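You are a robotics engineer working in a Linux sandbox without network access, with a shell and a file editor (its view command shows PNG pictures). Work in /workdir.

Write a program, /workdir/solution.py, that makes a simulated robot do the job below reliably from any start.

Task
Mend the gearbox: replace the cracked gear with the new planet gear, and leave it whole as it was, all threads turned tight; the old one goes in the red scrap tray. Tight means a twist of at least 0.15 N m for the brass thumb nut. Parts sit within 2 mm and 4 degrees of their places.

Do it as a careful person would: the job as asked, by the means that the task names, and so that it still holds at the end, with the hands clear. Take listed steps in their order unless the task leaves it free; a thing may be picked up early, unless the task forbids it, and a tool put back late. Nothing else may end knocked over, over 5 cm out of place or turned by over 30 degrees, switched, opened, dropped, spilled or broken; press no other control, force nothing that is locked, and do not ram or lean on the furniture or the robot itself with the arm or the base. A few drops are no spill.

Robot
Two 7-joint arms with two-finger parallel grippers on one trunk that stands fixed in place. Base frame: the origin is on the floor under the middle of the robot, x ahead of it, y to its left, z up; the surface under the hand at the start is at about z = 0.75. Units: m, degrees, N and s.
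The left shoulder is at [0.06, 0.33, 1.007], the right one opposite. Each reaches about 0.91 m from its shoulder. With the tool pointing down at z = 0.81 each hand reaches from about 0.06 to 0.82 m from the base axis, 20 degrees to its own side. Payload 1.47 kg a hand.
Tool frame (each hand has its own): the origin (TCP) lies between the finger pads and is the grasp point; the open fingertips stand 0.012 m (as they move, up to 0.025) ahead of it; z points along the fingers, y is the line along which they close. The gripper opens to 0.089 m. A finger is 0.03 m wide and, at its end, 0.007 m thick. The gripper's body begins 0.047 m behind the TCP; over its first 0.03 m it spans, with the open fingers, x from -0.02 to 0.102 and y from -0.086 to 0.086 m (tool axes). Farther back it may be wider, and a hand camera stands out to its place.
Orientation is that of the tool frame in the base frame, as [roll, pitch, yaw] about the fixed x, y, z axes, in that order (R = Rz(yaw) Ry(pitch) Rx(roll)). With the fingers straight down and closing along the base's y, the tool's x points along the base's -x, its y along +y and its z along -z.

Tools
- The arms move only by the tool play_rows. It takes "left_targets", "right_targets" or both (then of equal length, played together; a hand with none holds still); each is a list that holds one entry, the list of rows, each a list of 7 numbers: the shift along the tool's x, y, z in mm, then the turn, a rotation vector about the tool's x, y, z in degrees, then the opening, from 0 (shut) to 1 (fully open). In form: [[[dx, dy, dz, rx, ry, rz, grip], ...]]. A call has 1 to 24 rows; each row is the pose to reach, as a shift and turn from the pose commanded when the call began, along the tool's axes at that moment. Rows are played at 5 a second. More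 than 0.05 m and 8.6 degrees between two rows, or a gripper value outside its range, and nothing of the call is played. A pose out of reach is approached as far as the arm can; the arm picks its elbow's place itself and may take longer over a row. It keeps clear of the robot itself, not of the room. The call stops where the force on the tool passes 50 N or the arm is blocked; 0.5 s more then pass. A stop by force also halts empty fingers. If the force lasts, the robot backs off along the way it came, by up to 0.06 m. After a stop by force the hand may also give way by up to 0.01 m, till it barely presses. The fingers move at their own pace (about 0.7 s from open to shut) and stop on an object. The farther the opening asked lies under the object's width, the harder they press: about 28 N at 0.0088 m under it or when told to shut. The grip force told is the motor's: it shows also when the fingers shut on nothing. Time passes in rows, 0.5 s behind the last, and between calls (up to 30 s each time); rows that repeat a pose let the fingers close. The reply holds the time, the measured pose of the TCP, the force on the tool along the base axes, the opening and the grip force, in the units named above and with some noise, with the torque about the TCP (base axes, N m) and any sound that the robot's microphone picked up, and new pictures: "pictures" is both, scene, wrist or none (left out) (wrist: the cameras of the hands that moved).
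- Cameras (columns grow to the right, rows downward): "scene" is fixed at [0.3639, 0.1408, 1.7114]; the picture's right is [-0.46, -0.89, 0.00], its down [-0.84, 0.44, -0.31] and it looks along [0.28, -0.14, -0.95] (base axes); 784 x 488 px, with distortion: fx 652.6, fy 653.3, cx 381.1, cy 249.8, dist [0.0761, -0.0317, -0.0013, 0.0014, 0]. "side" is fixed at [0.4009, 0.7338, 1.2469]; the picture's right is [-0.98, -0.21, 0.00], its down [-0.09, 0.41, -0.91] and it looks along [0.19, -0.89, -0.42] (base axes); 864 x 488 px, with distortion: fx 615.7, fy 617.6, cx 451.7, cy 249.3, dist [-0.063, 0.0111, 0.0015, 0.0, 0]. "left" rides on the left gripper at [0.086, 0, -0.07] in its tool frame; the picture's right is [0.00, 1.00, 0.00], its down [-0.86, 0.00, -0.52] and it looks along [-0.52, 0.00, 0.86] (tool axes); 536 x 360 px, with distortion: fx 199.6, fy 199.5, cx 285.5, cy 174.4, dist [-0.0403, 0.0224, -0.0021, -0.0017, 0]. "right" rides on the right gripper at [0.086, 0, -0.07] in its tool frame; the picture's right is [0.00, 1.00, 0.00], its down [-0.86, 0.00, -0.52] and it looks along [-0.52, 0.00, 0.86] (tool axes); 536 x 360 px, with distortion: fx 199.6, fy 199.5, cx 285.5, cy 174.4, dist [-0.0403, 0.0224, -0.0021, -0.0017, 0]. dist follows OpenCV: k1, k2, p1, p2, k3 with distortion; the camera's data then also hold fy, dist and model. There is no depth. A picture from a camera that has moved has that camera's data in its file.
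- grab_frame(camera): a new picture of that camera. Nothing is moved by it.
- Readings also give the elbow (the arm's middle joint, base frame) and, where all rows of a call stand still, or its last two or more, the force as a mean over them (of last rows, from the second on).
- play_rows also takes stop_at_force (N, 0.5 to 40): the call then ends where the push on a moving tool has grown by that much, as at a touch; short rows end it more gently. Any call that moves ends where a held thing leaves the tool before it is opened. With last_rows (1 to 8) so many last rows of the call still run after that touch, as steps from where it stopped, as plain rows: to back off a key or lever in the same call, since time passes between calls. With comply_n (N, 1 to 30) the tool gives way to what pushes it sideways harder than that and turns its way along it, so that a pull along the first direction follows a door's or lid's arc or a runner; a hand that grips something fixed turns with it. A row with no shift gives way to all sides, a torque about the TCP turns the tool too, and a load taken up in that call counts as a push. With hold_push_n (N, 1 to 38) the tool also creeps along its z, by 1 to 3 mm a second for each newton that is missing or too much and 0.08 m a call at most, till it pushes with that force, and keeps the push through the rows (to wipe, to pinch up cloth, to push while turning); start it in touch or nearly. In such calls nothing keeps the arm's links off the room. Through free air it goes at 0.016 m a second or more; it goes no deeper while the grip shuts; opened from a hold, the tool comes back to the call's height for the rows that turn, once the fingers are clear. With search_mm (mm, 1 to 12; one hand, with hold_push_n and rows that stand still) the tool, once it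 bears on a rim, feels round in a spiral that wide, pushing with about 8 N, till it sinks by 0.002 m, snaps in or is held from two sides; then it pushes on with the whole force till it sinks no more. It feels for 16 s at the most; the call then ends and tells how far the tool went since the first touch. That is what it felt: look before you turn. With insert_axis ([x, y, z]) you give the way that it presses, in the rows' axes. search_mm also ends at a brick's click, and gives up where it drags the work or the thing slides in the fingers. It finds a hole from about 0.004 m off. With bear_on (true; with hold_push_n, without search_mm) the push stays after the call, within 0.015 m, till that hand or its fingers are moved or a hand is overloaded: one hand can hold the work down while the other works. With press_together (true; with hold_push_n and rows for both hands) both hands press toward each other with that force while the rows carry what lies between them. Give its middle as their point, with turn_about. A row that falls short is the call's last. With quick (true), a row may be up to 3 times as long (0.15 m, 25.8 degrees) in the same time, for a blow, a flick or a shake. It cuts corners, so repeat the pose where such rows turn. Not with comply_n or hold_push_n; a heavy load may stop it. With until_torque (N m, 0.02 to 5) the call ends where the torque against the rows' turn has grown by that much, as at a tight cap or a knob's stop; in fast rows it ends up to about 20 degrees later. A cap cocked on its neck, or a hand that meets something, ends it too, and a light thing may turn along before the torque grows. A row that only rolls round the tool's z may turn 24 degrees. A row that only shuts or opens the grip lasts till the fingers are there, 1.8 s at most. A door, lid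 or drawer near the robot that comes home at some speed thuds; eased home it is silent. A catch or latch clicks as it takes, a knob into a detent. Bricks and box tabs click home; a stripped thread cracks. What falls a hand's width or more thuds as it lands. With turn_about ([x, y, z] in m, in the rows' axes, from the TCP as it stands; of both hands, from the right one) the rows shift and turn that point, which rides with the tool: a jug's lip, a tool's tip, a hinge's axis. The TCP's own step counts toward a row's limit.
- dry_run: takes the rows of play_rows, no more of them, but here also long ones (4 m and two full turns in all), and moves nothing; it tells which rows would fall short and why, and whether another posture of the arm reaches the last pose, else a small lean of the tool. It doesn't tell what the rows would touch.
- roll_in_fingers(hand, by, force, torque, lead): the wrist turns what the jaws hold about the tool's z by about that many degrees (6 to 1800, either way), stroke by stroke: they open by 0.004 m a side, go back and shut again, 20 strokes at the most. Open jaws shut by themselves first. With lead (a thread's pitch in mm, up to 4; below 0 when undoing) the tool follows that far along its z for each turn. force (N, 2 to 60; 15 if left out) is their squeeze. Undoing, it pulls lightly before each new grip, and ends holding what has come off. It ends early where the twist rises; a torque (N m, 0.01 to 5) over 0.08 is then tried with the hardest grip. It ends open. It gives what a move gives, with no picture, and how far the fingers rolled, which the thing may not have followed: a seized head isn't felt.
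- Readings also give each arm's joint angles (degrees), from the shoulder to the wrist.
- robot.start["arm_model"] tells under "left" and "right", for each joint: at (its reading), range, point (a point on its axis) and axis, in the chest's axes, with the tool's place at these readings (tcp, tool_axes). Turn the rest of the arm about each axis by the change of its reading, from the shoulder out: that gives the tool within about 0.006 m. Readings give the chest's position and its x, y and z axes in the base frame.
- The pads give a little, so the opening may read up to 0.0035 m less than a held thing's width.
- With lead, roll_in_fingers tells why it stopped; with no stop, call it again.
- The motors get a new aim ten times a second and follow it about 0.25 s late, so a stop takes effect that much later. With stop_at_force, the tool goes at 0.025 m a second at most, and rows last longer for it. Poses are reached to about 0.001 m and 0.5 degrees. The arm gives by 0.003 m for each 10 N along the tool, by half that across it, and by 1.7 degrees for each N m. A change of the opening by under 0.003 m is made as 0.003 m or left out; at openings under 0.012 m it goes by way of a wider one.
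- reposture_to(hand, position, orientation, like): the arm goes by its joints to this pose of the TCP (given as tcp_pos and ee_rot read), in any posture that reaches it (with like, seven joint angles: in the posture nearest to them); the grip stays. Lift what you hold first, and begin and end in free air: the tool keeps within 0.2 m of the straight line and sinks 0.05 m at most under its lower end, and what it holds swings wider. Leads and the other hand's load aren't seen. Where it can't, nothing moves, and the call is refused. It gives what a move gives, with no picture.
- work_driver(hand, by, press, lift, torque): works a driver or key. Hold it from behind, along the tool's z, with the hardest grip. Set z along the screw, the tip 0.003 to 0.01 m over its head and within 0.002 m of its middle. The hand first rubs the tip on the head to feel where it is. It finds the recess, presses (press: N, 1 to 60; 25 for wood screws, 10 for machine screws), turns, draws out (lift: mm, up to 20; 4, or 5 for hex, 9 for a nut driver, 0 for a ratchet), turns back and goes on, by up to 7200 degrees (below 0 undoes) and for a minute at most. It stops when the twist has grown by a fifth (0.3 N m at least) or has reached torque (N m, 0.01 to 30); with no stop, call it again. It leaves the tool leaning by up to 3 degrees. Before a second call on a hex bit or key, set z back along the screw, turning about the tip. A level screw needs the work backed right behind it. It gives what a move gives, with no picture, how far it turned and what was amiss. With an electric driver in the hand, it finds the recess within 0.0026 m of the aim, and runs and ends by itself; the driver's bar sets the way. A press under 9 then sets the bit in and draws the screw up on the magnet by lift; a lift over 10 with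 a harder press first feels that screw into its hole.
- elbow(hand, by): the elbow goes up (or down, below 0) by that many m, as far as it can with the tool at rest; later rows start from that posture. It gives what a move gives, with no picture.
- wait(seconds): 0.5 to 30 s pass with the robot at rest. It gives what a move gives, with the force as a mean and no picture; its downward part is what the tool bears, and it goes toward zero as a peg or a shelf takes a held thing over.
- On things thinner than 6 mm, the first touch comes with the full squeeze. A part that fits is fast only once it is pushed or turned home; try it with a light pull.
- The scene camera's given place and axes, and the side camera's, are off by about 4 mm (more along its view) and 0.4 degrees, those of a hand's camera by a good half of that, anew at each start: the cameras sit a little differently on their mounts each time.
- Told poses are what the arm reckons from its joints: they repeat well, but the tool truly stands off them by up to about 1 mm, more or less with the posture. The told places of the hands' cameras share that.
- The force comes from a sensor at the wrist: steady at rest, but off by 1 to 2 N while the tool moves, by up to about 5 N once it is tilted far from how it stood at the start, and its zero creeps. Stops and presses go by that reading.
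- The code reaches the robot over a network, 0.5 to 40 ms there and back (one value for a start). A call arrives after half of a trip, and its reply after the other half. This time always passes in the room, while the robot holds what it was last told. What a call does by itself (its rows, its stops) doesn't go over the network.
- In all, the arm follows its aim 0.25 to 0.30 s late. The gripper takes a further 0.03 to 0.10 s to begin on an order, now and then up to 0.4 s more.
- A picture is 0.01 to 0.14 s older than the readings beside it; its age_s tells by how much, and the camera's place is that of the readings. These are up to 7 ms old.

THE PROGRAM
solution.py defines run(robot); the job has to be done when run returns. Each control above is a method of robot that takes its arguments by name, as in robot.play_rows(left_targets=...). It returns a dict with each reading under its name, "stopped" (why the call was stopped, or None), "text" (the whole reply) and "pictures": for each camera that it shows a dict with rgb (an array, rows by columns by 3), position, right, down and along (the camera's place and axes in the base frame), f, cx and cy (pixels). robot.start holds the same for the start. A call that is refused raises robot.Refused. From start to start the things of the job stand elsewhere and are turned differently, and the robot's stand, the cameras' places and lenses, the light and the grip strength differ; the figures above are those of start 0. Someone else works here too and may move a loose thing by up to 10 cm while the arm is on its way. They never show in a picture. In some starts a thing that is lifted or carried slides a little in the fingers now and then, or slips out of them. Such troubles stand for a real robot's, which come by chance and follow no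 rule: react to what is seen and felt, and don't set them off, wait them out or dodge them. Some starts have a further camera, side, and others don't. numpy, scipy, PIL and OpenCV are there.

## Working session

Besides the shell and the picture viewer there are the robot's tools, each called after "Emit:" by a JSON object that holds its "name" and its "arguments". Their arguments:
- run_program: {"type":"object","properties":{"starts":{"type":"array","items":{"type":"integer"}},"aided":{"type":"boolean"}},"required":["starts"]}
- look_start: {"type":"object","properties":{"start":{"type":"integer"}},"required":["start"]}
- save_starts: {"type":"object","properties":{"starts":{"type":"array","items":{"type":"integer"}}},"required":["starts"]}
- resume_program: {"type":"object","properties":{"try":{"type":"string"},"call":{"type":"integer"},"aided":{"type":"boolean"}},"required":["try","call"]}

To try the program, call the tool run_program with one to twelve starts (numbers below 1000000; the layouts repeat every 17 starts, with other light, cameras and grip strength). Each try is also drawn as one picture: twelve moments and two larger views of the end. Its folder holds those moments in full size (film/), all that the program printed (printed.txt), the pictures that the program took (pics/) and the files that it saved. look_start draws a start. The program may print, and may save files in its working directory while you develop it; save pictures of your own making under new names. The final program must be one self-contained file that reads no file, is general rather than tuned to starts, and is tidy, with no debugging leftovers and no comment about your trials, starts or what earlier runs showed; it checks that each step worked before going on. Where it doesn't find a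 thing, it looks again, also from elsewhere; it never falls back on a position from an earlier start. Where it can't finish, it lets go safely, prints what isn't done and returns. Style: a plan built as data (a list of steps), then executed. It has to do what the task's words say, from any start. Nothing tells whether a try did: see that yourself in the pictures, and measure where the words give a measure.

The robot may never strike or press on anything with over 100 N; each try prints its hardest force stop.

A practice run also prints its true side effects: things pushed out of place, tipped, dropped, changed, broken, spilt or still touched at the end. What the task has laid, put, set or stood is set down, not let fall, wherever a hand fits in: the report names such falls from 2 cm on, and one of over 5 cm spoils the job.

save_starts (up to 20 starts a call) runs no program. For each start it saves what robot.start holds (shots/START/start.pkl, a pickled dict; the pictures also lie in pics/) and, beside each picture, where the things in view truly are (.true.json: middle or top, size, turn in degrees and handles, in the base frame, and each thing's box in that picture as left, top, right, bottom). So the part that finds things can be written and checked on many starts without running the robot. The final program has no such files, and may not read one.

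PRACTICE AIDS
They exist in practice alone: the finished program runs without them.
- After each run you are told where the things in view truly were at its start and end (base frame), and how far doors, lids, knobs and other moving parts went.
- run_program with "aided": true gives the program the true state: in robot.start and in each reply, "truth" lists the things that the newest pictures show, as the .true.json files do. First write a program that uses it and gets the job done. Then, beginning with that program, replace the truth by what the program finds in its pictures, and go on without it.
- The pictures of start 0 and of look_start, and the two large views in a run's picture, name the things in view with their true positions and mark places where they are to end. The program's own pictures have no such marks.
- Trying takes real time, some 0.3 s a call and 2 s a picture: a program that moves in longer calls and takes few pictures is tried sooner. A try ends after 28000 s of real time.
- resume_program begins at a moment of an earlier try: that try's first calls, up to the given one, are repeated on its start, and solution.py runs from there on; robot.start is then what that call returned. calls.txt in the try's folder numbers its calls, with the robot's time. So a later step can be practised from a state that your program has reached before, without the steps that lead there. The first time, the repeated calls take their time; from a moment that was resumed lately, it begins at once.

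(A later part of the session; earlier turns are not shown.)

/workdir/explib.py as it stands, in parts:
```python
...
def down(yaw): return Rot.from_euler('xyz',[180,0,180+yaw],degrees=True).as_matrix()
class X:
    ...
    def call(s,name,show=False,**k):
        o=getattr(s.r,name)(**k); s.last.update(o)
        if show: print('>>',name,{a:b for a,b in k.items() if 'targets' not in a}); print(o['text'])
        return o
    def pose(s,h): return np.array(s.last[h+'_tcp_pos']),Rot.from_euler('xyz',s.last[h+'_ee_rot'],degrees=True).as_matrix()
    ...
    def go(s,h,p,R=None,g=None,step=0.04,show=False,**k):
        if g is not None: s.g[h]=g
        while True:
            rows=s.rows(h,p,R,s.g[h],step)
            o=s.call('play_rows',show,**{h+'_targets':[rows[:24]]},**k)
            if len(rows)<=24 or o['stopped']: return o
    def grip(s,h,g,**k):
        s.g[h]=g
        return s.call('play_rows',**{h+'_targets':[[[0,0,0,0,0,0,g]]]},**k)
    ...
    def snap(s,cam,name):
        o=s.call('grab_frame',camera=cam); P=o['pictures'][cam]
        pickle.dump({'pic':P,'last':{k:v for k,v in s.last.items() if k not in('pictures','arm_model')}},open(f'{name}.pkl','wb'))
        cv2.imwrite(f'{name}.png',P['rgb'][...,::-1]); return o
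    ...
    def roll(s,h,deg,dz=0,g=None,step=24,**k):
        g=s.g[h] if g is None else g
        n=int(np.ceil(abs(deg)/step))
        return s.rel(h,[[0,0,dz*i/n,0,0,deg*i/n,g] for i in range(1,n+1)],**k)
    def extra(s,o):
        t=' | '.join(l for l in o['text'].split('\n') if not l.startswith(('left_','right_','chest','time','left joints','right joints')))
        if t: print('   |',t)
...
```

```bash
cd /workdir; sed -E 's/ q \[.*\] stop:/ stop:/; s/the commanded pose now.*//' runs/007_start0/printed.txt | grep -v "0.759\]" | cut -c1-230
```

```text
grip t 259.0 [0.6205, -0.1203, 0.7772] [-179.8, -0.3, -179.9] F [-0.2, 0.3, -0.6] T [-0.02, -0.04, -0.01] w 0.0168 28.1 stop: None
above t 262.7 [0.6135, 0.0312, 0.8669] [179.9, 0.3, 179.9] F [-0.2, 0.2, -1.0] T [-0.02, -0.06, -0.01] w 0.0168 28.3 stop: None
    gearbox cover [0.587, 0.031, 0.846] -90.0 1 [0.841, 0.851]
touch t 265.1 [0.6131, 0.0306, 0.8591] [179.9, 0.1, 179.9] F [-0.5, -0.5, -0.4] T [0.02, 0.03, -0.01] w 0.0168 27.8 stop: stopped in row 10 (left hand): the force on the tool changed by as much as was asked; 
    gearbox cover [0.587, 0.03, 0.838] -90.0 0 [0.834, 0.843]
search t 268.8 [0.6124, 0.0304, 0.8467] [180.0, 0.4, 179.9] F [0.3, 0.3, -0.1] T [-0.04, 0.01, -0.01] w 0.0168 27.9 stop: stopped in row 4 (left hand): it sank and bears again, or is held from two sides; the commanded pose is now 
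   | the left tool went since the first touch: [-0.0006, 0.0002, -0.0121] | stops so far: 1 | stopped in row 4 (left hand): it sank and bears again, or is held from two sides; the commanded pose is now the measured one
    gearbox cover [0.586, 0.03, 0.826] -90.0 0 [0.822, 0.83]
    ring gear [0.586, 0.03, 0.811] -90.0 0 [0.801, 0.821]
    gearbox cover [0.586, 0.03, 0.826] -90.0 0 [0.822, 0.83]
nut t 275.9 [0.5009, 0.16, 0.7804] [179.8, -0.2, 179.8] F [-0.3, 0.4, -0.4] T [-0.03, -0.03, -0.01] w 0.0228 28.1 stop: None
above t 281.8 [0.6155, 0.0296, 0.8663] [179.8, 0.1, 132.2] F [0.5, 0.1, -0.7] T [0.0, 0.07, -0.01] w 0.0228 27.9 stop: None
    brass thumb nut [0.616, 0.03, 0.845] -78.0 0 [0.838, 0.853]
touch t 283.3 [0.6158, 0.0297, 0.8633] [179.8, 0.0, 132.1] F [-0.2, 0.4, -0.4] T [0.06, -0.07, -0.02] w 0.0228 28.0 stop: stopped in row 5 (left hand): the force on the tool changed by as much as was asked; 
    brass thumb nut [0.616, 0.03, 0.842] -78.0 0 [0.835, 0.85]
push t 284.1 [0.6159, 0.0298, 0.8632] [-180.0, 0.2, 132.1] F [-0.4, 0.9, 1.1] T [0.11, -0.1, 0.0] w 0.0228 28.4 stop: None
turn t 284.9 [0.616, 0.0298, 0.8632] [-179.8, 0.0, 122.5] F [-0.2, 0.3, 1.9] T [0.08, -0.07, 0.0] w 0.0228 27.8 stop: None
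   | left hand out of reach, approached as far as the arm can: row 1 (row 1: joint 7 at its end (1 is at the shoulder); short by 0.0 m and 15.0 degrees) | stops so far: 1
    brass thumb nut [0.616, 0.03, 0.842] -88.0 0 [0.835, 0.85]
turn t 292.8 [0.6155, 0.0303, 0.8614] [-180.0, -0.1, 122.6] F [0.1, 0.8, -0.5] T [-0.06, 0.03, 0.01] w 0.0228 28.1 stop: None
   | stops so far: 1
    brass thumb nut [0.616, 0.03, 0.841] -40.0 0 [0.834, 0.849]
turn t 301.8 [0.6154, 0.0302, 0.8607] [180.0, -0.2, 122.7] F [0.1, 0.1, -0.3] T [-0.04, -0.02, 0.0] w 0.0228 28.3 stop: None
   | stops so far: 1
turn t 309.7 [0.6157, 0.0298, 0.8602] [-180.0, 0.0, 122.5] F [0.1, 0.1, -0.1] T [0.0, 0.04, -0.01] w 0.0228 27.7 stop: None
   | stops so far: 1
turn t 318.8 [0.6155, 0.0303, 0.8594] [-179.9, -0.2, 122.5] F [-0.6, -0.3, -0.7] T [0.06, -0.03, -0.02] w 0.0228 27.9 stop: None
   | stops so far: 1
turn t 326.8 [0.6156, 0.03, 0.8587] [-180.0, 0.0, 122.6] F [0.1, 0.4, -0.4] T [0.03, -0.02, 0.02] w 0.0228 27.3 stop: None
   | stops so far: 1
turn t 336.2 [0.6155, 0.0301, 0.8582] [179.9, -0.1, 122.7] F [0.1, 0.6, -0.6] T [-0.06, 0.0, -0.02] w 0.0228 27.9 stop: None
   | stops so far: 1
turn t 343.6 [0.6154, 0.0298, 0.8572] [179.9, 0.0, -145.7] F [-0.5, 0.0, -0.2] T [0.04, -0.05, -0.19] w 0.0228 28.0 stop: stopped in row 11 (left hand): the torque grew by the amount asked; the commanded pose is now the measured o
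   | stops so far: 1 | stopped in row 11 (left hand): the torque grew by the amount asked; the commanded pose is now the measured one
    brass thumb nut [0.616, 0.03, 0.837] -27.0 0 [0.83, 0.845]
tight t 345.3 [0.6156, 0.03, 0.8572] [-180.0, 0.0, -150.2] F [-0.6, 0.9, -0.7] T [-0.12, -0.04, 0.17] w 0.0223 27.9 stop: None
   | stops so far: 1
tight t 346.3 [0.6157, 0.0301, 0.8572] [-180.0, 0.0, -155.2] F [-0.1, -0.1, -0.8] T [0.1, 0.01, 0.25] w 0.0228 28.3 stop: None
   | stops so far: 1
tight t 347.3 [0.6157, 0.0301, 0.8572] [-180.0, 0.0, -160.1] F [-0.5, 0.3, -0.5] T [-0.06, -0.02, 0.22] w 0.0228 27.5 stop: None
   | stops so far: 1
tight t 348.2 [0.6159, 0.0301, 0.8571] [-180.0, 0.0, -165.5] F [0.4, 0.0, -0.7] T [0.05, 0.01, 0.15] w 0.0228 28.4 stop: None
   | stops so far: 1
tight t 349.2 [0.6157, 0.0301, 0.8571] [180.0, 0.0, -170.4] F [-0.3, -0.1, -0.5] T [0.11, 0.0, 0.09] w 0.0228 28.0 stop: None
   | stops so far: 1
tight t 350.2 [0.6158, 0.0301, 0.8571] [180.0, 0.0, -175.3] F [0.3, -0.2, -0.4] T [0.07, 0.05, 0.13] w 0.0223 27.4 stop: None
   | stops so far: 1
    brass thumb nut [0.616, 0.03, 0.837] -27.0 0 [0.83, 0.845]
nut t 357.6 [0.5015, 0.099, 0.7808] [179.9, -0.2, -179.8] F [-0.3, -0.1, -0.3] T [-0.02, -0.04, -0.01] w 0.0228 28.0 stop: None
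above t 362.3 [0.5713, 0.0042, 0.8675] [179.9, -0.1, 131.7] F [-0.4, 0.1, -0.6] T [0.01, -0.07, -0.01] w 0.0228 27.9 stop: None
    brass thumb nut [0.571, 0.005, 0.846] -78.0 0 [0.839, 0.854]
    brass thumb nut [0.616, 0.03, 0.837] -27.0 0 [0.83, 0.845]
touch t 363.7 [0.5712, 0.0035, 0.8645] [180.0, 0.0, 131.7] F [-0.3, -2.5, -2.6] T [-0.07, -0.04, -0.01] w 0.0223 28.2 stop: stopped in row 4 (left hand): the force on the tool changed by as much as was asked; 
    brass thumb nut [0.571, 0.004, 0.842] -81.0 0 [0.835, 0.85]
    brass thumb nut [0.616, 0.03, 0.837] -27.0 0 [0.83, 0.845]
search t 381.1 [0.5717, 0.003, 0.8645] [179.6, -0.9, 131.0] F [-6.2, 5.9, 5.8] T [0.03, 0.05, -0.01] w 0.0223 28.4 stop: None
   | the left tool went since the first touch: [0.0004, -0.0006, 0.0001] | stops so far: 1
    brass thumb nut [0.571, 0.004, 0.842] -81.0 1 [0.834, 0.85]
    brass thumb nut [0.616, 0.03, 0.837] -27.0 0 [0.83, 0.845]
push t 381.9 [0.5717, 0.003, 0.8645] [179.6, -0.9, 131.0] F [-6.8, 5.4, 6.8] T [0.0, 0.1, -0.01] w 0.0223 27.8 stop: None
turn t 382.7 [0.5713, 0.003, 0.8643] [179.9, -1.1, 115.7] F [-7.9, 5.9, 6.3] T [0.11, 0.2, 0.01] w 0.0223 28.3 stop: None
   | left hand out of reach, approached as far as the arm can: row 1 (row 1: joint 7 at its end (1 is at the shoulder); short by 0.0 m and 9.0 degrees) | stops so far: 1
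    brass thumb nut [0.571, 0.004, 0.842] -97.0 0 [0.835, 0.85]
    brass thumb nut [0.616, 0.03, 0.837] -27.0 0 [0.83, 0.845]
turn t 391.8 [0.5711, 0.0031, 0.8587] [179.8, -1.0, 115.7] F [-4.1, 2.8, -0.5] T [0.12, 0.08, 0.01] w 0.0228 28.4 stop: None
   | stops so far: 1
    brass thumb nut [0.571, 0.004, 0.841] -49.0 0 [0.834, 0.849]
    brass thumb nut [0.616, 0.03, 0.837] -27.0 0 [0.83, 0.845]
turn t 400.9 [0.5714, 0.0026, 0.8581] [179.7, -1.0, 115.5] F [-4.2, 3.2, -0.8] T [0.08, 0.0, 0.01] w 0.0228 27.9 stop: None
   | stops so far: 1
turn t 409.8 [0.5714, 0.0026, 0.8575] [179.7, -1.0, 115.8] F [-5.2, 3.6, 0.0] T [-0.05, 0.1, 0.01] w 0.0228 28.3 stop: None
   | stops so far: 1
turn t 418.9 [0.5712, 0.0027, 0.8571] [179.7, -1.0, 115.7] F [-4.7, 3.6, 0.5] T [0.02, 0.21, 0.01] w 0.0223 28.1 stop: None
   | stops so far: 1
turn t 428.0 [0.5711, 0.0033, 0.8561] [179.7, -0.9, 115.7] F [-5.4, 3.6, 0.7] T [0.18, -0.05, 0.01] w 0.0223 28.0 stop: None
   | stops so far: 1
turn t 436.8 [0.571, 0.0032, 0.8557] [179.7, -0.9, 115.7] F [-5.8, 3.3, 1.0] T [0.15, -0.08, 0.01] w 0.0223 28.2 stop: None
   | stops so far: 1
turn t 445.5 [0.5721, 0.0038, 0.8554] [179.2, 0.1, -175.0] F [0.3, 0.1, -0.5] T [0.05, -0.09, -0.16] w 0.0228 28.0 stop: stopped in row 11 (left hand): the torque grew by the amount asked; the commanded pose is now the measured on
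   | stops so far: 1 | stopped in row 11 (left hand): the torque grew by the amount asked; the commanded pose is now the measured one
    brass thumb nut [0.571, 0.004, 0.837] -54.0 0 [0.83, 0.845]
    brass thumb nut [0.616, 0.03, 0.837] -27.0 0 [0.83, 0.845]
tight t 447.3 [0.5721, 0.0038, 0.8554] [179.4, 0.2, -179.5] F [-0.5, 0.4, -0.7] T [-0.12, -0.08, 0.2] w 0.0223 28.0 stop: None
   | stops so far: 1
tight t 448.2 [0.5721, 0.0036, 0.8554] [179.3, -0.1, 175.4] F [-0.4, -0.3, -1.0] T [0.06, -0.11, 0.21] w 0.0228 28.3 stop: None
   | stops so far: 1
tight t 449.2 [0.5723, 0.0035, 0.8554] [179.3, 0.1, 170.5] F [0.2, 0.2, -0.5] T [-0.19, 0.06, 0.25] w 0.0228 28.0 stop: None
   | stops so far: 1
tight t 450.2 [0.5722, 0.0034, 0.8553] [179.4, -0.1, 165.5] F [-0.3, -0.1, -0.5] T [0.05, -0.03, 0.13] w 0.0228 28.0 stop: None
   | stops so far: 1
tight t 451.2 [0.5722, 0.0034, 0.8552] [179.2, -0.2, 160.3] F [2.1, -0.7, -0.2] T [-0.11, -0.01, 0.08] w 0.0228 27.2 stop: None
   | stops so far: 1
tight t 452.1 [0.572, 0.0034, 0.8552] [179.4, -0.2, 155.7] F [-0.3, -0.3, -0.4] T [0.03, -0.09, 0.1] w 0.0223 27.8 stop: None
   | stops so far: 1
    brass thumb nut [0.571, 0.004, 0.837] -58.0 0 [0.83, 0.845]
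    brass thumb nut [0.616, 0.03, 0.837] -27.0 0 [0.83, 0.845]
```

```bash
cd /workdir
cat > exp7.py <<'E'
def T(x,name):
    return [t for t in x.last['truth'] if t['name']==name]
def spare(x):
    c=T(x,'planet gear'); G=x.G
    c=[t for t in c if np.hypot(*(np.array(t['centre'][:2])-G))>0.05 or t['centre'][2]>0.82]
    return c[0] if c else None
def run(robot):
    x=X(robot)
    G=x.G=np.array(T(x,'ring gear')[0]['centre'][:2])
    rows={}
    for h,s in(('left',1),('right',-1)): rows[h]=x.rows(h,[0.28,s*0.40,1.05],down(0),1)
    n=max(map(len,rows.values()))
    x.call('play_rows',**{h+'_targets':[r+[r[-1]]*(n-len(r))] for h,r in rows.items()})
    x.snap('scene','s0'); N=np.array(spare(x)['centre']); print('spare',N,'G',G)
    h='left' if np.hypot(*(N[:2]-[0.06,0.33]))<np.hypot(*(N[:2]-[0.06,-0.33])) else 'right'
    if np.hypot(*(G-[0.06,0.33 if h=='left' else -0.33]))<0.69:
        x.go(h,[*G,0.95],down(0),g=0.6)
        for k,yaw in enumerate((0,120,240)):
            u=np.array([np.cos(np.radians(yaw)),np.sin(np.radians(yaw))])
            if k: x.roll(h,-120)
            x.go(h,[*(G+0.02*u),0.885],down(yaw)); x.snap(h,f'cal{k}')
        x.roll(h,240)
    d=N[:2]-G; yaw=(np.degrees(np.arctan2(d[1],d[0]))+180)%180
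    x.go(h,[*N[:2],0.92],down(0),g=0.4); x.roll(h,-yaw-0.01); R=down(yaw); x.snap(h,'n0')
    for rep in range(3):
        N=np.array(spare(x)['centre']); print('spare',N,spare(x)['tilt'])
        if spare(x)['tilt']>5 or N[2]>0.77: break
        x.go(h,[*N[:2],0.89],R,g=0.35); x.go(h,[*N[:2],0.83],R); x.snap(h,f'n1_{rep}')
        if np.linalg.norm(np.array(spare(x)['centre'])-N)>0.002: print('MOVED',spare(x)['centre']); continue
        x.go(h,[*N[:2],N[2]+0.0265],R,step=0.008,stop_at_force=4); x.grip(h,0); x.snap(h,f'n2_{rep}')
        def rep_(tag,o):
            p,Rm=x.pose(h); t=spare(x)
            print(tag,x.last['time'],np.round(Rm.T@(np.array(t['centre'])-p)*1000),t['tilt'],t['yaw'],x.last[h+'_gripper_width'],x.last[h+'_finger_force'],'z',t['centre'][2],o['stopped']); x.extra(o)
        rep_('grip',x.last)
        for W in ([*N[:2],0.83],[*N[:2],0.89],[N[0]-0.1,N[1],0.89],[N[0]-0.1,N[1]+(0.1 if h=='left' else -0.1),0.89],[*N[:2],0.89],[*N[:2],N[2]+0.034]):
            o=x.go(h,W,R); rep_('carry',o)
            if o['stopped']: break
        x.snap(h,f'n3_{rep}')
        if o['stopped']:
            x.call('wait',seconds=1); x.snap(h,f'n4_{rep}'); rep_('after',x.last); continue
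        x.go(h,[*N[:2],N[2]+0.02],R,step=0.002,stop_at_force=3); x.grip(h,0.35); x.go(h,[*N[:2],0.83],R)
E
cat explib.py exp7.py > solution.py
```

```text
(no output)
```

Emit:
{"name": "run_program", "arguments": {"starts": [1,2,4,6,8,9,10,13,14,15,16,17], "aided": true}}

```text
start 1: the program ran to its end; ended at 69 s after 63 calls; force stops 0; side effects: none; picture: runs/008_start1/film.png
truly, at the start (base frame, m): sun gear middle [0.586, 0.08, 0.811], turned -90.0 degrees; planet gear middle [0.616, 0.08, 0.811], turned 10.0 degrees; planet gear middle [0.497, 0.144, 0.762], turned 4.0 degrees; planet gear middle [0.571, 0.054, 0.811], turned -110.0 degrees; ring gear middle [0.586, 0.08, 0.811], turned -90.0 degrees; gearbox cover middle [0.586, 0.08, 0.826], turned -90.0 degrees; brass thumb nut middle [0.616, 0.08, 0.837], turned -90.0 degrees; brass thumb nut middle [0.571, 0.106, 0.837], turned -90.0 degrees; brass thumb nut middle [0.571, 0.054, 0.837], turned -90.0 degrees; cracked gear middle [0.571, 0.106, 0.811], turned 130.0 degrees; scrap top [0.699, -0.052, 0.756], turned 94.0 degrees; nozzle case middle [0.471, 0.415, 0.773], turned -90.0 degrees; glue stick middle [0.561, 0.415, 0.793], turned -90.0 degrees; grease pot middle [0.471, 0.495, 0.771], turned -90.0 degrees; cleaner bottle middle [0.561, 0.495, 0.8], turned -90.0 degrees; red scrap tray middle [0.699, -0.052, 0.763], turned 94.0 degrees
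truly, at the end (base frame, m): sun gear middle [0.586, 0.08, 0.811], turned -90.0 degrees; planet gear middle [0.616, 0.08, 0.811], turned 10.0 degrees; planet gear middle [0.493, 0.144, 0.762], turned 2.0 degrees; planet gear middle [0.571, 0.054, 0.811], turned -110.0 degrees; ring gear middle [0.586, 0.08, 0.811], turned -90.0 degrees; gearbox cover middle [0.586, 0.08, 0.826], turned -90.0 degrees; brass thumb nut middle [0.616, 0.08, 0.837], turned -90.0 degrees; brass thumb nut middle [0.571, 0.106, 0.837], turned -90.0 degrees; brass thumb nut middle [0.571, 0.054, 0.837], turned -90.0 degrees; cracked gear middle [0.571, 0.106, 0.811], turned 130.0 degrees; scrap top [0.699, -0.052, 0.756], turned 94.0 degrees; nozzle case middle [0.471, 0.415, 0.773], turned -90.0 degrees; glue stick middle [0.561, 0.415, 0.793], turned -90.0 degrees; red scrap tray middle [0.699, -0.052, 0.763], turned 94.0 degrees; grease pot middle [0.471, 0.495, 0.771], turned -90.0 degrees; cleaner bottle middle [0.561, 0.495, 0.8], turned -90.0 degrees
z 0.762 None
   | taken
carry 23.8 [ 0.  0. 26.] 1 4.0 0.018 28.2 z 0.804 None
   | the right forearm leant on something, up to 18 N | stops so far: 1
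carry 24.8 [-0.  0. 26.] 0 3.0 0.018 27.8 z 0.865 None
   | the right forearm leant on something, up to 19 N | stops so far: 1
carry 26.0 [-0.  0. 26.] 0 4.0 0.018 28.1 z 0.864 None
   | the right forearm leant on something, up to 24 N | stops so far: 1
carry 27.1 [-0.  1. 26.] 0 3.0 0.018 27.7 z 0.863 None
   | the right forearm leant on something, up to 23 N | stops so far: 1
carry 29.2 [-0.  1. 25.] 0 4.0 0.018 27.3 z 0.865 None
   | the right forearm leant on something, up to 20 N | stops so far: 1
carry 31.3 [-0.  0. 26.] 0 3.0 0.018 27.2 z 0.77 None
   | the right forearm leant on something, up to 18 N | stops so far: 1
spare [0.496 0.144 0.762] 0
grip 40.4 [-0.  1. 26.] 0 3.0 0.018 28.2 z 0.762 None
   | taken
carry 41.3 [-0.  1. 26.] 0 3.0 0.018 28.0 z 0.805 None
   | the right forearm leant on something, up to 17 N | stops so far: 1
carry 42.3 [-0.  0. 27.] 0 3.0 0.018 27.9 z 0.863 None
   | the right forearm leant on something, up to 17 N | stops so far: 1
carry 43.4 [-1. -0. 26.] 0 3.0 0.018 27.5 z 0.864 None
   | the right forearm leant on something, up to 22 N | stops so far: 1
carry 44.5 [-1.  0. 27.] 0 3.0 0.018 27.7 z 0.864 None
   | the right forearm leant on something, up to 20 N | stops so far: 1
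carry 46.6 [-1.  1. 26.] 0 3.0 0.018 28.2 z 0.863 None
   | the right forearm leant on something, up to 17 N | stops so far: 1
carry 47.9 [-0.  1. 26.] 0 3.0 0.018 28.1 z 0.77 None
   | the right forearm leant on something, up to 15 N | stops so far: 1
spare [0.495 0.144 0.762] 0
grip 57.5 [-1.  1. 26.] 0 2.0 0.0177 28.0 z 0.762 None
   | taken
carry 58.4 [-1.  1. 26.] 0 2.0 0.0177 28.0 z 0.805 None
   | the right forearm leant on something, up to 14 N | stops so far: 1
carry 59.3 [-1.  1. 26.] 1 2.0 0.0177 28.1 z 0.864 None
   | the right forearm leant on something, up to 15 N | stops so far: 1
carry 60.5 [-2.  0. 25.] 0 2.0 0.0177 27.3 z 0.864 None
   | the right forearm leant on something, up to 21 N | stops so far: 1
carry 61.6 [-1.  0. 26.] 0 2.0 0.0177 28.1 z 0.864 None
   | the right forearm leant on something, up to 20 N | stops so far: 1
carry 63.7 [-1.  0. 26.] 0 2.0 0.0177 28.1 z 0.865 None
   | the right forearm leant on something, up to 13 N | stops so far: 1
carry 65.6 [-1.  1. 26.] 0 2.0 0.0177 28.1 z 0.77 None
   | the right forearm leant on something, up to 11 N | stops so far: 1

start 2: the program ran to its end; ended at 64 s after 58 calls; force stops 0; side effects: none; picture: runs/008_start2/film.png
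truly, at the start (base frame, m): sun gear middle [0.586, 0.08, 0.811], turned -90.0 degrees; planet gear middle [0.616, 0.08, 0.811], turned 10.0 degrees; planet gear middle [0.574, -0.02, 0.762], turned 117.0 degrees; planet gear middle [0.571, 0.054, 0.811], turned -110.0 degrees; ring gear middle [0.586, 0.08, 0.811], turned -90.0 degrees; gearbox cover middle [0.586, 0.08, 0.826], turned -90.0 degrees; brass thumb nut middle [0.616, 0.08, 0.837], turned -90.0 degrees; brass thumb nut middle [0.571, 0.106, 0.837], turned -90.0 degrees; brass thumb nut middle [0.571, 0.054, 0.837], turned -90.0 degrees; cracked gear middle [0.571, 0.106, 0.811], turned 130.0 degrees; scrap top [0.716, -0.09, 0.756], turned -90.0 degrees; nozzle case middle [0.471, 0.415, 0.773], turned -90.0 degrees; glue stick middle [0.561, 0.415, 0.793], turned -90.0 degrees; grease pot middle [0.471, 0.495, 0.771], turned -90.0 degrees; cleaner bottle middle [0.561, 0.495, 0.8], turned -90.0 degrees; red scrap tray middle [0.716, -0.09, 0.763], turned -90.0 degrees
truly, at the end (base frame, m): sun gear middle [0.586, 0.08, 0.811], turned -90.0 degrees; planet gear middle [0.616, 0.08, 0.811], turned 10.0 degrees; planet gear middle [0.572, -0.035, 0.762], turned 116.0 degrees; planet gear middle [0.571, 0.054, 0.811], turned -110.0 degrees; ring gear middle [0.586, 0.08, 0.811], turned -90.0 degrees; gearbox cover middle [0.586, 0.08, 0.826], turned -90.0 degrees; brass thumb nut middle [0.616, 0.08, 0.837], turned -90.0 degrees; brass thumb nut middle [0.571, 0.106, 0.837], turned -90.0 degrees; brass thumb nut middle [0.571, 0.054, 0.837], turned -90.0 degrees; cracked gear middle [0.571, 0.106, 0.811], turned 130.0 degrees; scrap top [0.716, -0.09, 0.756], turned -90.0 degrees; red scrap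 tray middle [0.716, -0.09, 0.763], turned -90.0 degrees; nozzle case middle [0.471, 0.415, 0.773], turned -90.0 degrees; gearbox leaflet middle [0.888, 0.089, 0.885], turned -91.0 degrees; glue stick middle [0.561, 0.415, 0.793], turned -90.0 degrees; grease pot middle [0.471, 0.495, 0.771], turned -90.0 degrees
spare [ 0.574 -0.02   0.762] G [0.586 0.08 ]
spare [ 0.574 -0.02   0.762] 0
grip 28.5 [ 1.  0. 26.] 0 117.0 0.0176 27.9 z 0.762 None
   | taken
carry 29.5 [ 0. -0. 25.] 0 117.0 0.0176 27.9 z 0.804 None
   | hardest press of base, trunk or arm so far: 35 N | stops so far: 1
carry 30.5 [ 1. -0. 26.] 0 116.0 0.0176 28.1 z 0.864 None
   | hardest press of base, trunk or arm so far: 35 N | stops so far: 1
carry 31.6 [ 1. -0. 27.] 0 116.0 0.0176 27.8 z 0.864 None
   | hardest press of base, trunk or arm so far: 35 N | stops so far: 1
carry 32.7 [ 1.  0. 26.] 0 116.0 0.0176 28.1 z 0.863 None
   | hardest press of base, trunk or arm so far: 35 N | stops so far: 1
carry 34.1 [ 0. -0. 26.] 0 116.0 0.0176 28.2 z 0.864 None
   | hardest press of base, trunk or arm so far: 35 N | stops so far: 1
carry 35.2 [ 1.  0. 26.] 0 116.0 0.0176 27.7 z 0.77 None
   | hardest press of base, trunk or arm so far: 35 N | stops so far: 1
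spare [ 0.573 -0.021  0.762] 0
grip 44.4 [-1.  0. 26.] 0 117.0 0.0176 28.0 z 0.762 None
   | taken
carry 45.3 [-1. -0. 27.] 0 116.0 0.0176 0.7 z 0.803 None
   | hardest press of base, trunk or arm so far: 35 N | stops so far: 1
carry 46.2 [13. -0. 92.] 0 116.0 0.0 23.0 z 0.762 stopped in row 1 (right hand): the held thing left the tool; the commanded pose is now the measured one
   | hardest press of base, trunk or arm so far: 35 N | stops so far: 1 | stopped in row 1 (right hand): the held thing left the tool; the commanded pose is now the measured one
after 47.7 [13. -1. 92.] 0 116.0 0.0 22.7 z 0.762 None
   | taken
spare [ 0.572 -0.034  0.762] 0
grip 53.2 [ 0.  0. 27.] 0 116.0 0.0176 27.9 z 0.762 None
   | taken
carry 54.2 [ 1. -0. 26.] 0 116.0 0.0176 28.0 z 0.804 None
   | hardest press of base, trunk or arm so far: 35 N | stops so far: 1
carry 55.2 [ 1.  1. 26.] 0 116.0 0.0176 28.0 z 0.863 None
   | hardest press of base, trunk or arm so far: 35 N | stops so far: 1
carry 56.5 [ 1.  0. 26.] 0 116.0 0.0176 28.2 z 0.864 None
   | hardest press of base, trunk or arm so far: 35 N | stops so far: 1
carry 57.6 [ 1.  0. 26.] 0 116.0 0.0176 27.8 z 0.864 None
   | hardest press of base, trunk or arm so far: 35 N | stops so far: 1
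carry 59.0 [ 1.  0. 26.] 0 116.0 0.0176 28.3 z 0.864 None
   | hardest press of base, trunk or arm so far: 35 N | stops so far: 1
carry 60.1 [ 0.  0. 27.] 0 116.0 0.0176 28.1 z 0.769 None
   | hardest press of base, trunk or arm so far: 35 N | stops so far: 1

start 4: the program ran to its end; ended at 71 s after 61 calls; force stops 0; side effects: none; picture: runs/008_start4/film.png
truly, at the start (base frame, m): sun gear middle [0.636, -0.02, 0.811], turned -90.0 degrees; planet gear middle [0.666, -0.02, 0.811], turned 10.0 degrees; planet gear middle [0.585, -0.1, 0.762], turned 173.0 degrees; planet gear middle [0.621, -0.046, 0.811], turned -110.0 degrees; ring gear middle [0.636, -0.02, 0.811], turned -90.0 degrees; gearbox cover middle [0.636, -0.02, 0.826], turned -90.0 degrees; brass thumb nut middle [0.666, -0.02, 0.837], turned -90.0 degrees; brass thumb nut middle [0.621, 0.006, 0.837], turned -90.0 degrees; brass thumb nut middle [0.621, -0.046, 0.837], turned -90.0 degrees; cracked gear middle [0.621, 0.006, 0.811], turned 130.0 degrees; scrap top [0.766, -0.19, 0.756], turned -90.0 degrees; nozzle case middle [0.521, 0.315, 0.773], turned -90.0 degrees; glue stick middle [0.611, 0.315, 0.793], turned -90.0 degrees; grease pot middle [0.521, 0.395, 0.771], turned -90.0 degrees; cleaner bottle middle [0.611, 0.395, 0.8], turned -90.0 degrees
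truly, at the end (base frame, m): sun gear middle [0.636, -0.02, 0.811], turned -90.0 degrees; planet gear middle [0.666, -0.02, 0.811], turned 10.0 degrees; planet gear middle [0.542, -0.143, 0.762], turned 178.0 degrees; planet gear middle [0.621, -0.046, 0.811], turned -110.0 degrees; ring gear middle [0.636, -0.02, 0.811], turned -90.0 degrees; gearbox cover middle [0.636, -0.02, 0.826], turned -90.0 degrees; brass thumb nut middle [0.666, -0.02, 0.837], turned -90.0 degrees; brass thumb nut middle [0.621, 0.006, 0.837], turned -90.0 degrees; brass thumb nut middle [0.621, -0.046, 0.837], turned -90.0 degrees; cracked gear middle [0.621, 0.006, 0.811], turned 130.0 degrees; scrap top [0.766, -0.19, 0.756], turned -90.0 degrees; red scrap tray middle [0.766, -0.19, 0.763], turned -90.0 degrees; nozzle case middle [0.521, 0.315, 0.773], turned -90.0 degrees; grease pot middle [0.521, 0.395, 0.771], turned -90.0 degrees; glue stick middle [0.611, 0.315, 0.793], turned -90.0 degrees; cleaner bottle middle [0.611, 0.395, 0.8], turned -90.0 degrees
4 None
   | hardest press of base, trunk or arm so far: 45 N | stops so far: 1
carry 32.3 [ 0. -0. 25.] 0 173.0 0.0181 27.6 z 0.865 None
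   | hardest press of base, trunk or arm so far: 45 N | stops so far: 1
carry 33.5 [ 0. -0. 26.] 0 173.0 0.0181 27.8 z 0.864 None
   | hardest press of base, trunk or arm so far: 45 N | stops so far: 1
carry 35.6 [ 0. -0. 26.] 0 173.0 0.0181 27.7 z 0.864 None
   | hardest press of base, trunk or arm so far: 45 N | stops so far: 1
carry 37.6 [ 0. -0. 25.] 0 173.0 0.0181 27.7 z 0.771 None
   | hardest press of base, trunk or arm so far: 45 N | stops so far: 1
spare [ 0.585 -0.1    0.762] 0
grip 46.9 [ 1. -0. 27.] 0 173.0 0.0181 28.0 z 0.762 None
   | taken
carry 48.0 [ 1.  0. 26.] 0 173.0 0.0181 28.1 z 0.804 None
   | hardest press of base, trunk or arm so far: 45 N | stops so far: 1
carry 48.9 [ 1. -0. 27.] 0 173.0 0.0181 27.7 z 0.863 None
   | hardest press of base, trunk or arm so far: 45 N | stops so far: 1
carry 50.3 [ 0. -0. 26.] 0 173.0 0.0181 27.9 z 0.864 None
   | hardest press of base, trunk or arm so far: 45 N | stops so far: 1
carry 51.5 [ 1.  1. 26.] 0 174.0 0.0181 28.0 z 0.864 None
   | hardest press of base, trunk or arm so far: 45 N | stops so far: 1
carry 52.8 [ 59.  13. 129.] 0 178.0 0.0 23.2 z 0.762 stopped in row 4 (right hand): the held thing left the tool; the commanded pose is now the measured one
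   | hardest press of base, trunk or arm so far: 45 N | stops so far: 1 | stopped in row 4 (right hand): the held thing left the tool; the commanded pose is now the measured one
after 54.4 [ 59.  14. 128.] 0 178.0 0.0 22.1 z 0.762 None
   | taken
spare [ 0.542 -0.143  0.762] 0
grip 59.6 [-0.  0. 26.] 0 178.0 0.0178 27.8 z 0.762 None
   | taken
carry 60.6 [ 1. -0. 26.] 0 179.0 0.0178 27.7 z 0.804 None
   | hardest press of base, trunk or arm so far: 45 N | stops so far: 1
carry 61.6 [ 0. -0. 26.] 0 179.0 0.0178 27.9 z 0.864 None
   | hardest press of base, trunk or arm so far: 45 N | stops so far: 1
carry 62.8 [ 0. -0. 26.] 0 178.0 0.0178 27.4 z 0.864 None
   | hardest press of base, trunk or arm so far: 45 N | stops so far: 1
carry 64.0 [ 0. -0. 26.] 0 179.0 0.0178 28.1 z 0.864 None
   | hardest press of base, trunk or arm so far: 45 N | stops so far: 1
carry 65.4 [ 0.  0. 26.] 0 179.0 0.0178 28.1 z 0.863 None
   | hardest press of base, trunk or arm so far: 45 N | stops so far: 1
carry 66.5 [-0. -0. 26.] 0 179.0 0.0178 28.0 z 0.77 None
   | hardest press of base, trunk or arm so far: 45 N | stops so far: 1

start 6: the program ran to its end; ended at 71 s after 63 calls; force stops 0; side effects: none; picture: runs/008_start6/film.png
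truly, at the start (base frame, m): sun gear middle [0.586, 0.08, 0.811], turned -90.0 degrees; planet gear middle [0.616, 0.08, 0.811], turned 10.0 degrees; planet gear middle [0.551, -0.126, 0.762], turned 149.0 degrees; planet gear middle [0.571, 0.054, 0.811], turned -110.0 degrees; ring gear middle [0.586, 0.08, 0.811], turned -90.0 degrees; gearbox cover middle [0.586, 0.08, 0.826], turned -90.0 degrees; brass thumb nut middle [0.616, 0.08, 0.837], turned -90.0 degrees; brass thumb nut middle [0.571, 0.106, 0.837], turned -90.0 degrees; brass thumb nut middle [0.571, 0.054, 0.837], turned -90.0 degrees; cracked gear middle [0.571, 0.106, 0.811], turned 130.0 degrees; scrap top [0.69, 0.083, 0.756], turned 80.0 degrees; nozzle case middle [0.471, 0.415, 0.773], turned -90.0 degrees; glue stick middle [0.561, 0.415, 0.793], turned -90.0 degrees; red scrap tray middle [0.69, 0.083, 0.763], turned 80.0 degrees; grease pot middle [0.471, 0.495, 0.771], turned -90.0 degrees; cleaner bottle middle [0.561, 0.495, 0.8], turned -90.0 degrees
truly, at the end (base frame, m): sun gear middle [0.586, 0.08, 0.811], turned -90.0 degrees; planet gear middle [0.616, 0.08, 0.811], turned 10.0 degrees; planet gear middle [0.552, -0.125, 0.762], turned 150.0 degrees; planet gear middle [0.571, 0.054, 0.811], turned -110.0 degrees; ring gear middle [0.586, 0.08, 0.811], turned -90.0 degrees; gearbox cover middle [0.586, 0.08, 0.826], turned -90.0 degrees; brass thumb nut middle [0.616, 0.08, 0.837], turned -90.0 degrees; brass thumb nut middle [0.571, 0.106, 0.837], turned -90.0 degrees; brass thumb nut middle [0.571, 0.054, 0.837], turned -90.0 degrees; cracked gear middle [0.571, 0.106, 0.811], turned 130.0 degrees; scrap top [0.69, 0.083, 0.756], turned 80.0 degrees; red scrap tray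 middle [0.69, 0.083, 0.763], turned 80.0 degrees; nozzle case middle [0.471, 0.415, 0.773], turned -90.0 degrees; grease pot middle [0.471, 0.495, 0.771], turned -90.0 degrees; gearbox leaflet middle [0.853, 0.092, 0.885], turned -92.0 degrees; glue stick middle [0.561, 0.415, 0.793], turned -90.0 degrees
 0. 26.] 0 149.0 0.018 27.5 z 0.805 None
   | hardest press of base, trunk or arm so far: 43 N | stops so far: 1
carry 30.4 [-0.  0. 25.] 0 150.0 0.018 27.7 z 0.865 None
   | hardest press of base, trunk or arm so far: 43 N | stops so far: 1
carry 31.7 [-1. -0. 26.] 1 150.0 0.018 27.8 z 0.864 None
   | hardest press of base, trunk or arm so far: 43 N | stops so far: 1
carry 32.9 [-0. -0. 26.] 0 149.0 0.018 27.9 z 0.864 None
   | hardest press of base, trunk or arm so far: 43 N | stops so far: 1
carry 34.2 [-1.  0. 25.] 0 149.0 0.018 27.9 z 0.865 None
   | hardest press of base, trunk or arm so far: 43 N | stops so far: 1
carry 35.4 [-1. -0. 25.] 0 150.0 0.018 28.0 z 0.771 None
   | hardest press of base, trunk or arm so far: 43 N | stops so far: 1
spare [ 0.552 -0.126  0.762] 0
grip 44.4 [ 1.  0. 27.] 0 150.0 0.018 27.5 z 0.762 None
   | taken
carry 45.4 [ 1. -1. 26.] 1 150.0 0.018 27.7 z 0.804 None
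   | hardest press of base, trunk or arm so far: 43 N | stops so far: 1
carry 46.3 [ 0. -0. 26.] 0 150.0 0.018 27.7 z 0.865 None
   | hardest press of base, trunk or arm so far: 43 N | stops so far: 1
carry 47.5 [ 1.  0. 27.] 0 150.0 0.018 27.7 z 0.862 None
   | hardest press of base, trunk or arm so far: 43 N | stops so far: 1
carry 48.6 [ 1. -0. 27.] 0 150.0 0.018 28.2 z 0.864 None
   | hardest press of base, trunk or arm so far: 43 N | stops so far: 1
carry 50.0 [ 1.  0. 26.] 0 150.0 0.018 27.9 z 0.863 None
   | hardest press of base, trunk or arm so far: 43 N | stops so far: 1
carry 51.1 [ 1. -0. 26.] 0 150.0 0.018 28.1 z 0.77 None
   | hardest press of base, trunk or arm so far: 43 N | stops so far: 1
spare [ 0.552 -0.126  0.762] 0
grip 60.1 [-0. -0. 26.] 0 150.0 0.018 28.1 z 0.762 None
   | taken
carry 61.0 [ 0. -0. 26.] 0 149.0 0.018 27.9 z 0.804 None
   | hardest press of base, trunk or arm so far: 43 N | stops so far: 1
carry 62.0 [-1. -0. 26.] 1 150.0 0.018 28.2 z 0.864 None
   | hardest press of base, trunk or arm so far: 43 N | stops so far: 1
carry 63.1 [-0. -0. 27.] 1 150.0 0.018 27.6 z 0.863 None
   | hardest press of base, trunk or arm so far: 43 N | stops so far: 1
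carry 64.3 [ 0. -0. 26.] 0 150.0 0.018 28.0 z 0.864 None
   | hardest press of base, trunk or arm so far: 43 N | stops so far: 1
carry 65.6 [-0. -0. 26.] 0 150.0 0.018 27.7 z 0.863 None
   | hardest press of base, trunk or arm so far: 43 N | stops so far: 1
carry 66.8 [-1. -0. 26.] 0 149.0 0.018 27.8 z 0.77 None
   | hardest press of base, trunk or arm so far: 43 N | stops so far: 1

start 8: the program ran to its end; ended at 60 s after 50 calls; force stops 0; side effects: none; picture: runs/008_start8/film.png
truly, at the start (base frame, m): sun gear middle [0.586, 0.08, 0.811], turned -90.0 degrees; planet gear middle [0.616, 0.08, 0.811], turned 10.0 degrees; planet gear middle [0.596, -0.028, 0.762], turned -158.0 degrees; planet gear middle [0.571, 0.054, 0.811], turned -110.0 degrees; ring gear middle [0.586, 0.08, 0.811], turned -90.0 degrees; gearbox cover middle [0.586, 0.08, 0.826], turned -90.0 degrees; brass thumb nut middle [0.616, 0.08, 0.837], turned -90.0 degrees; brass thumb nut middle [0.571, 0.106, 0.837], turned -90.0 degrees; brass thumb nut middle [0.571, 0.054, 0.837], turned -90.0 degrees; cracked gear middle [0.571, 0.106, 0.811], turned 130.0 degrees; scrap top [0.716, -0.09, 0.756], turned -90.0 degrees; nozzle case middle [0.471, 0.415, 0.773], turned -90.0 degrees
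truly, at the end (base frame, m): sun gear middle [0.586, 0.08, 0.811], turned -90.0 degrees; planet gear middle [0.616, 0.08, 0.811], turned 10.0 degrees; planet gear middle [0.511, -0.024, 0.762], turned -156.0 degrees; planet gear middle [0.571, 0.054, 0.811], turned -110.0 degrees; ring gear middle [0.586, 0.08, 0.811], turned -90.0 degrees; gearbox cover middle [0.586, 0.08, 0.826], turned -90.0 degrees; brass thumb nut middle [0.616, 0.08, 0.837], turned -90.0 degrees; brass thumb nut middle [0.571, 0.106, 0.837], turned -90.0 degrees; brass thumb nut middle [0.571, 0.054, 0.837], turned -90.0 degrees; cracked gear middle [0.571, 0.106, 0.811], turned 130.0 degrees; red scrap tray middle [0.716, -0.09, 0.763], turned -90.0 degrees; gearbox leaflet middle [0.885, 0.11, 0.885], turned -88.0 degrees; nozzle case middle [0.471, 0.415, 0.773], turned -90.0 degrees; glue stick middle [0.561, 0.415, 0.793], turned -90.0 degrees
spare [ 0.596 -0.028  0.762] G [0.586 0.08 ]
spare [ 0.596 -0.028  0.762] 0
grip 30.3 [-1. -0. 26.] 0 -158.0 0.0179 27.8 z 0.763 None
   | taken
carry 31.4 [-1.  0. 27.] 0 -158.0 0.0179 27.3 z 0.803 None
   | hardest press of base, trunk or arm so far: 42 N | stops so far: 1
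carry 32.4 [-0. -0. 27.] 0 -158.0 0.0179 27.1 z 0.862 None
   | hardest press of base, trunk or arm so far: 42 N | stops so far: 1
carry 33.6 [-1.  1. 27.] 0 -158.0 0.0179 27.7 z 0.863 None
   | hardest press of base, trunk or arm so far: 42 N | stops so far: 1
carry 34.8 [-1.  0. 27.] 0 -158.0 0.0179 27.8 z 0.864 None
   | hardest press of base, trunk or arm so far: 42 N | stops so far: 1
carry 36.2 [-1. -0. 27.] 0 -158.0 0.0179 28.1 z 0.863 None
   | hardest press of base, trunk or arm so far: 42 N | stops so far: 1
carry 37.3 [-0.  0. 26.] 0 -158.0 0.0179 28.1 z 0.77 None
   | hardest press of base, trunk or arm so far: 42 N | stops so far: 1
spare [ 0.596 -0.027  0.762] 0
MOVED [0.511, -0.024, 0.762]
spare [ 0.511 -0.024  0.762] 0
grip 48.9 [-0.  0. 27.] 0 -156.0 0.0179 27.9 z 0.762 None
   | taken
carry 50.0 [-0.  0. 26.] 0 -156.0 0.0179 27.6 z 0.803 None
   | hardest press of base, trunk or arm so far: 42 N | stops so far: 1
carry 51.0 [-0. -0. 27.] 0 -156.0 0.0179 21.4 z 0.864 None
   | hardest press of base, trunk or arm so far: 42 N | stops so far: 1
carry 52.1 [ 0.  1. 27.] 0 -156.0 0.0179 27.9 z 0.863 None
   | hardest press of base, trunk or arm so far: 42 N | stops so far: 1
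carry 53.3 [-0. -0. 26.] 0 -156.0 0.0179 28.0 z 0.864 None
   | hardest press of base, trunk or arm so far: 42 N | stops so far: 1
carry 54.7 [ 0. -0. 27.] 0 -156.0 0.0179 28.1 z 0.863 None
   | hardest press of base, trunk or arm so far: 42 N | stops so far: 1
carry 56.0 [-0.  0. 27.] 0 -156.0 0.0179 29.0 z 0.769 None
   | hardest press of base, trunk or arm so far: 42 N | stops so far: 1

start 9: the program ran to its end; ended at 69 s after 63 calls; force stops 0; side effects: none; picture: runs/008_start9/film.png
truly, at the start (base frame, m): sun gear middle [0.586, 0.08, 0.811], turned -90.0 degrees; planet gear middle [0.616, 0.08, 0.811], turned 10.0 degrees; planet gear middle [0.581, 0.179, 0.762], turned -20.0 degrees; planet gear middle [0.571, 0.054, 0.811], turned -110.0 degrees; ring gear middle [0.586, 0.08, 0.811], turned -90.0 degrees; gearbox cover middle [0.586, 0.08, 0.826], turned -90.0 degrees; brass thumb nut middle [0.616, 0.08, 0.837], turned -90.0 degrees; brass thumb nut middle [0.571, 0.106, 0.837], turned -90.0 degrees; brass thumb nut middle [0.571, 0.054, 0.837], turned -90.0 degrees; cracked gear middle [0.571, 0.106, 0.811], turned 130.0 degrees; scrap top [0.506, -0.053, 0.756], turned 55.0 degrees; nozzle case middle [0.471, 0.415, 0.773], turned -90.0 degrees; glue stick middle [0.561, 0.415, 0.793], turned -90.0 degrees; grease pot middle [0.471, 0.495, 0.771], turned -90.0 degrees; red scrap tray middle [0.506, -0.053, 0.763], turned 55.0 degrees; cleaner bottle middle [0.561, 0.495, 0.8], turned -90.0 degrees
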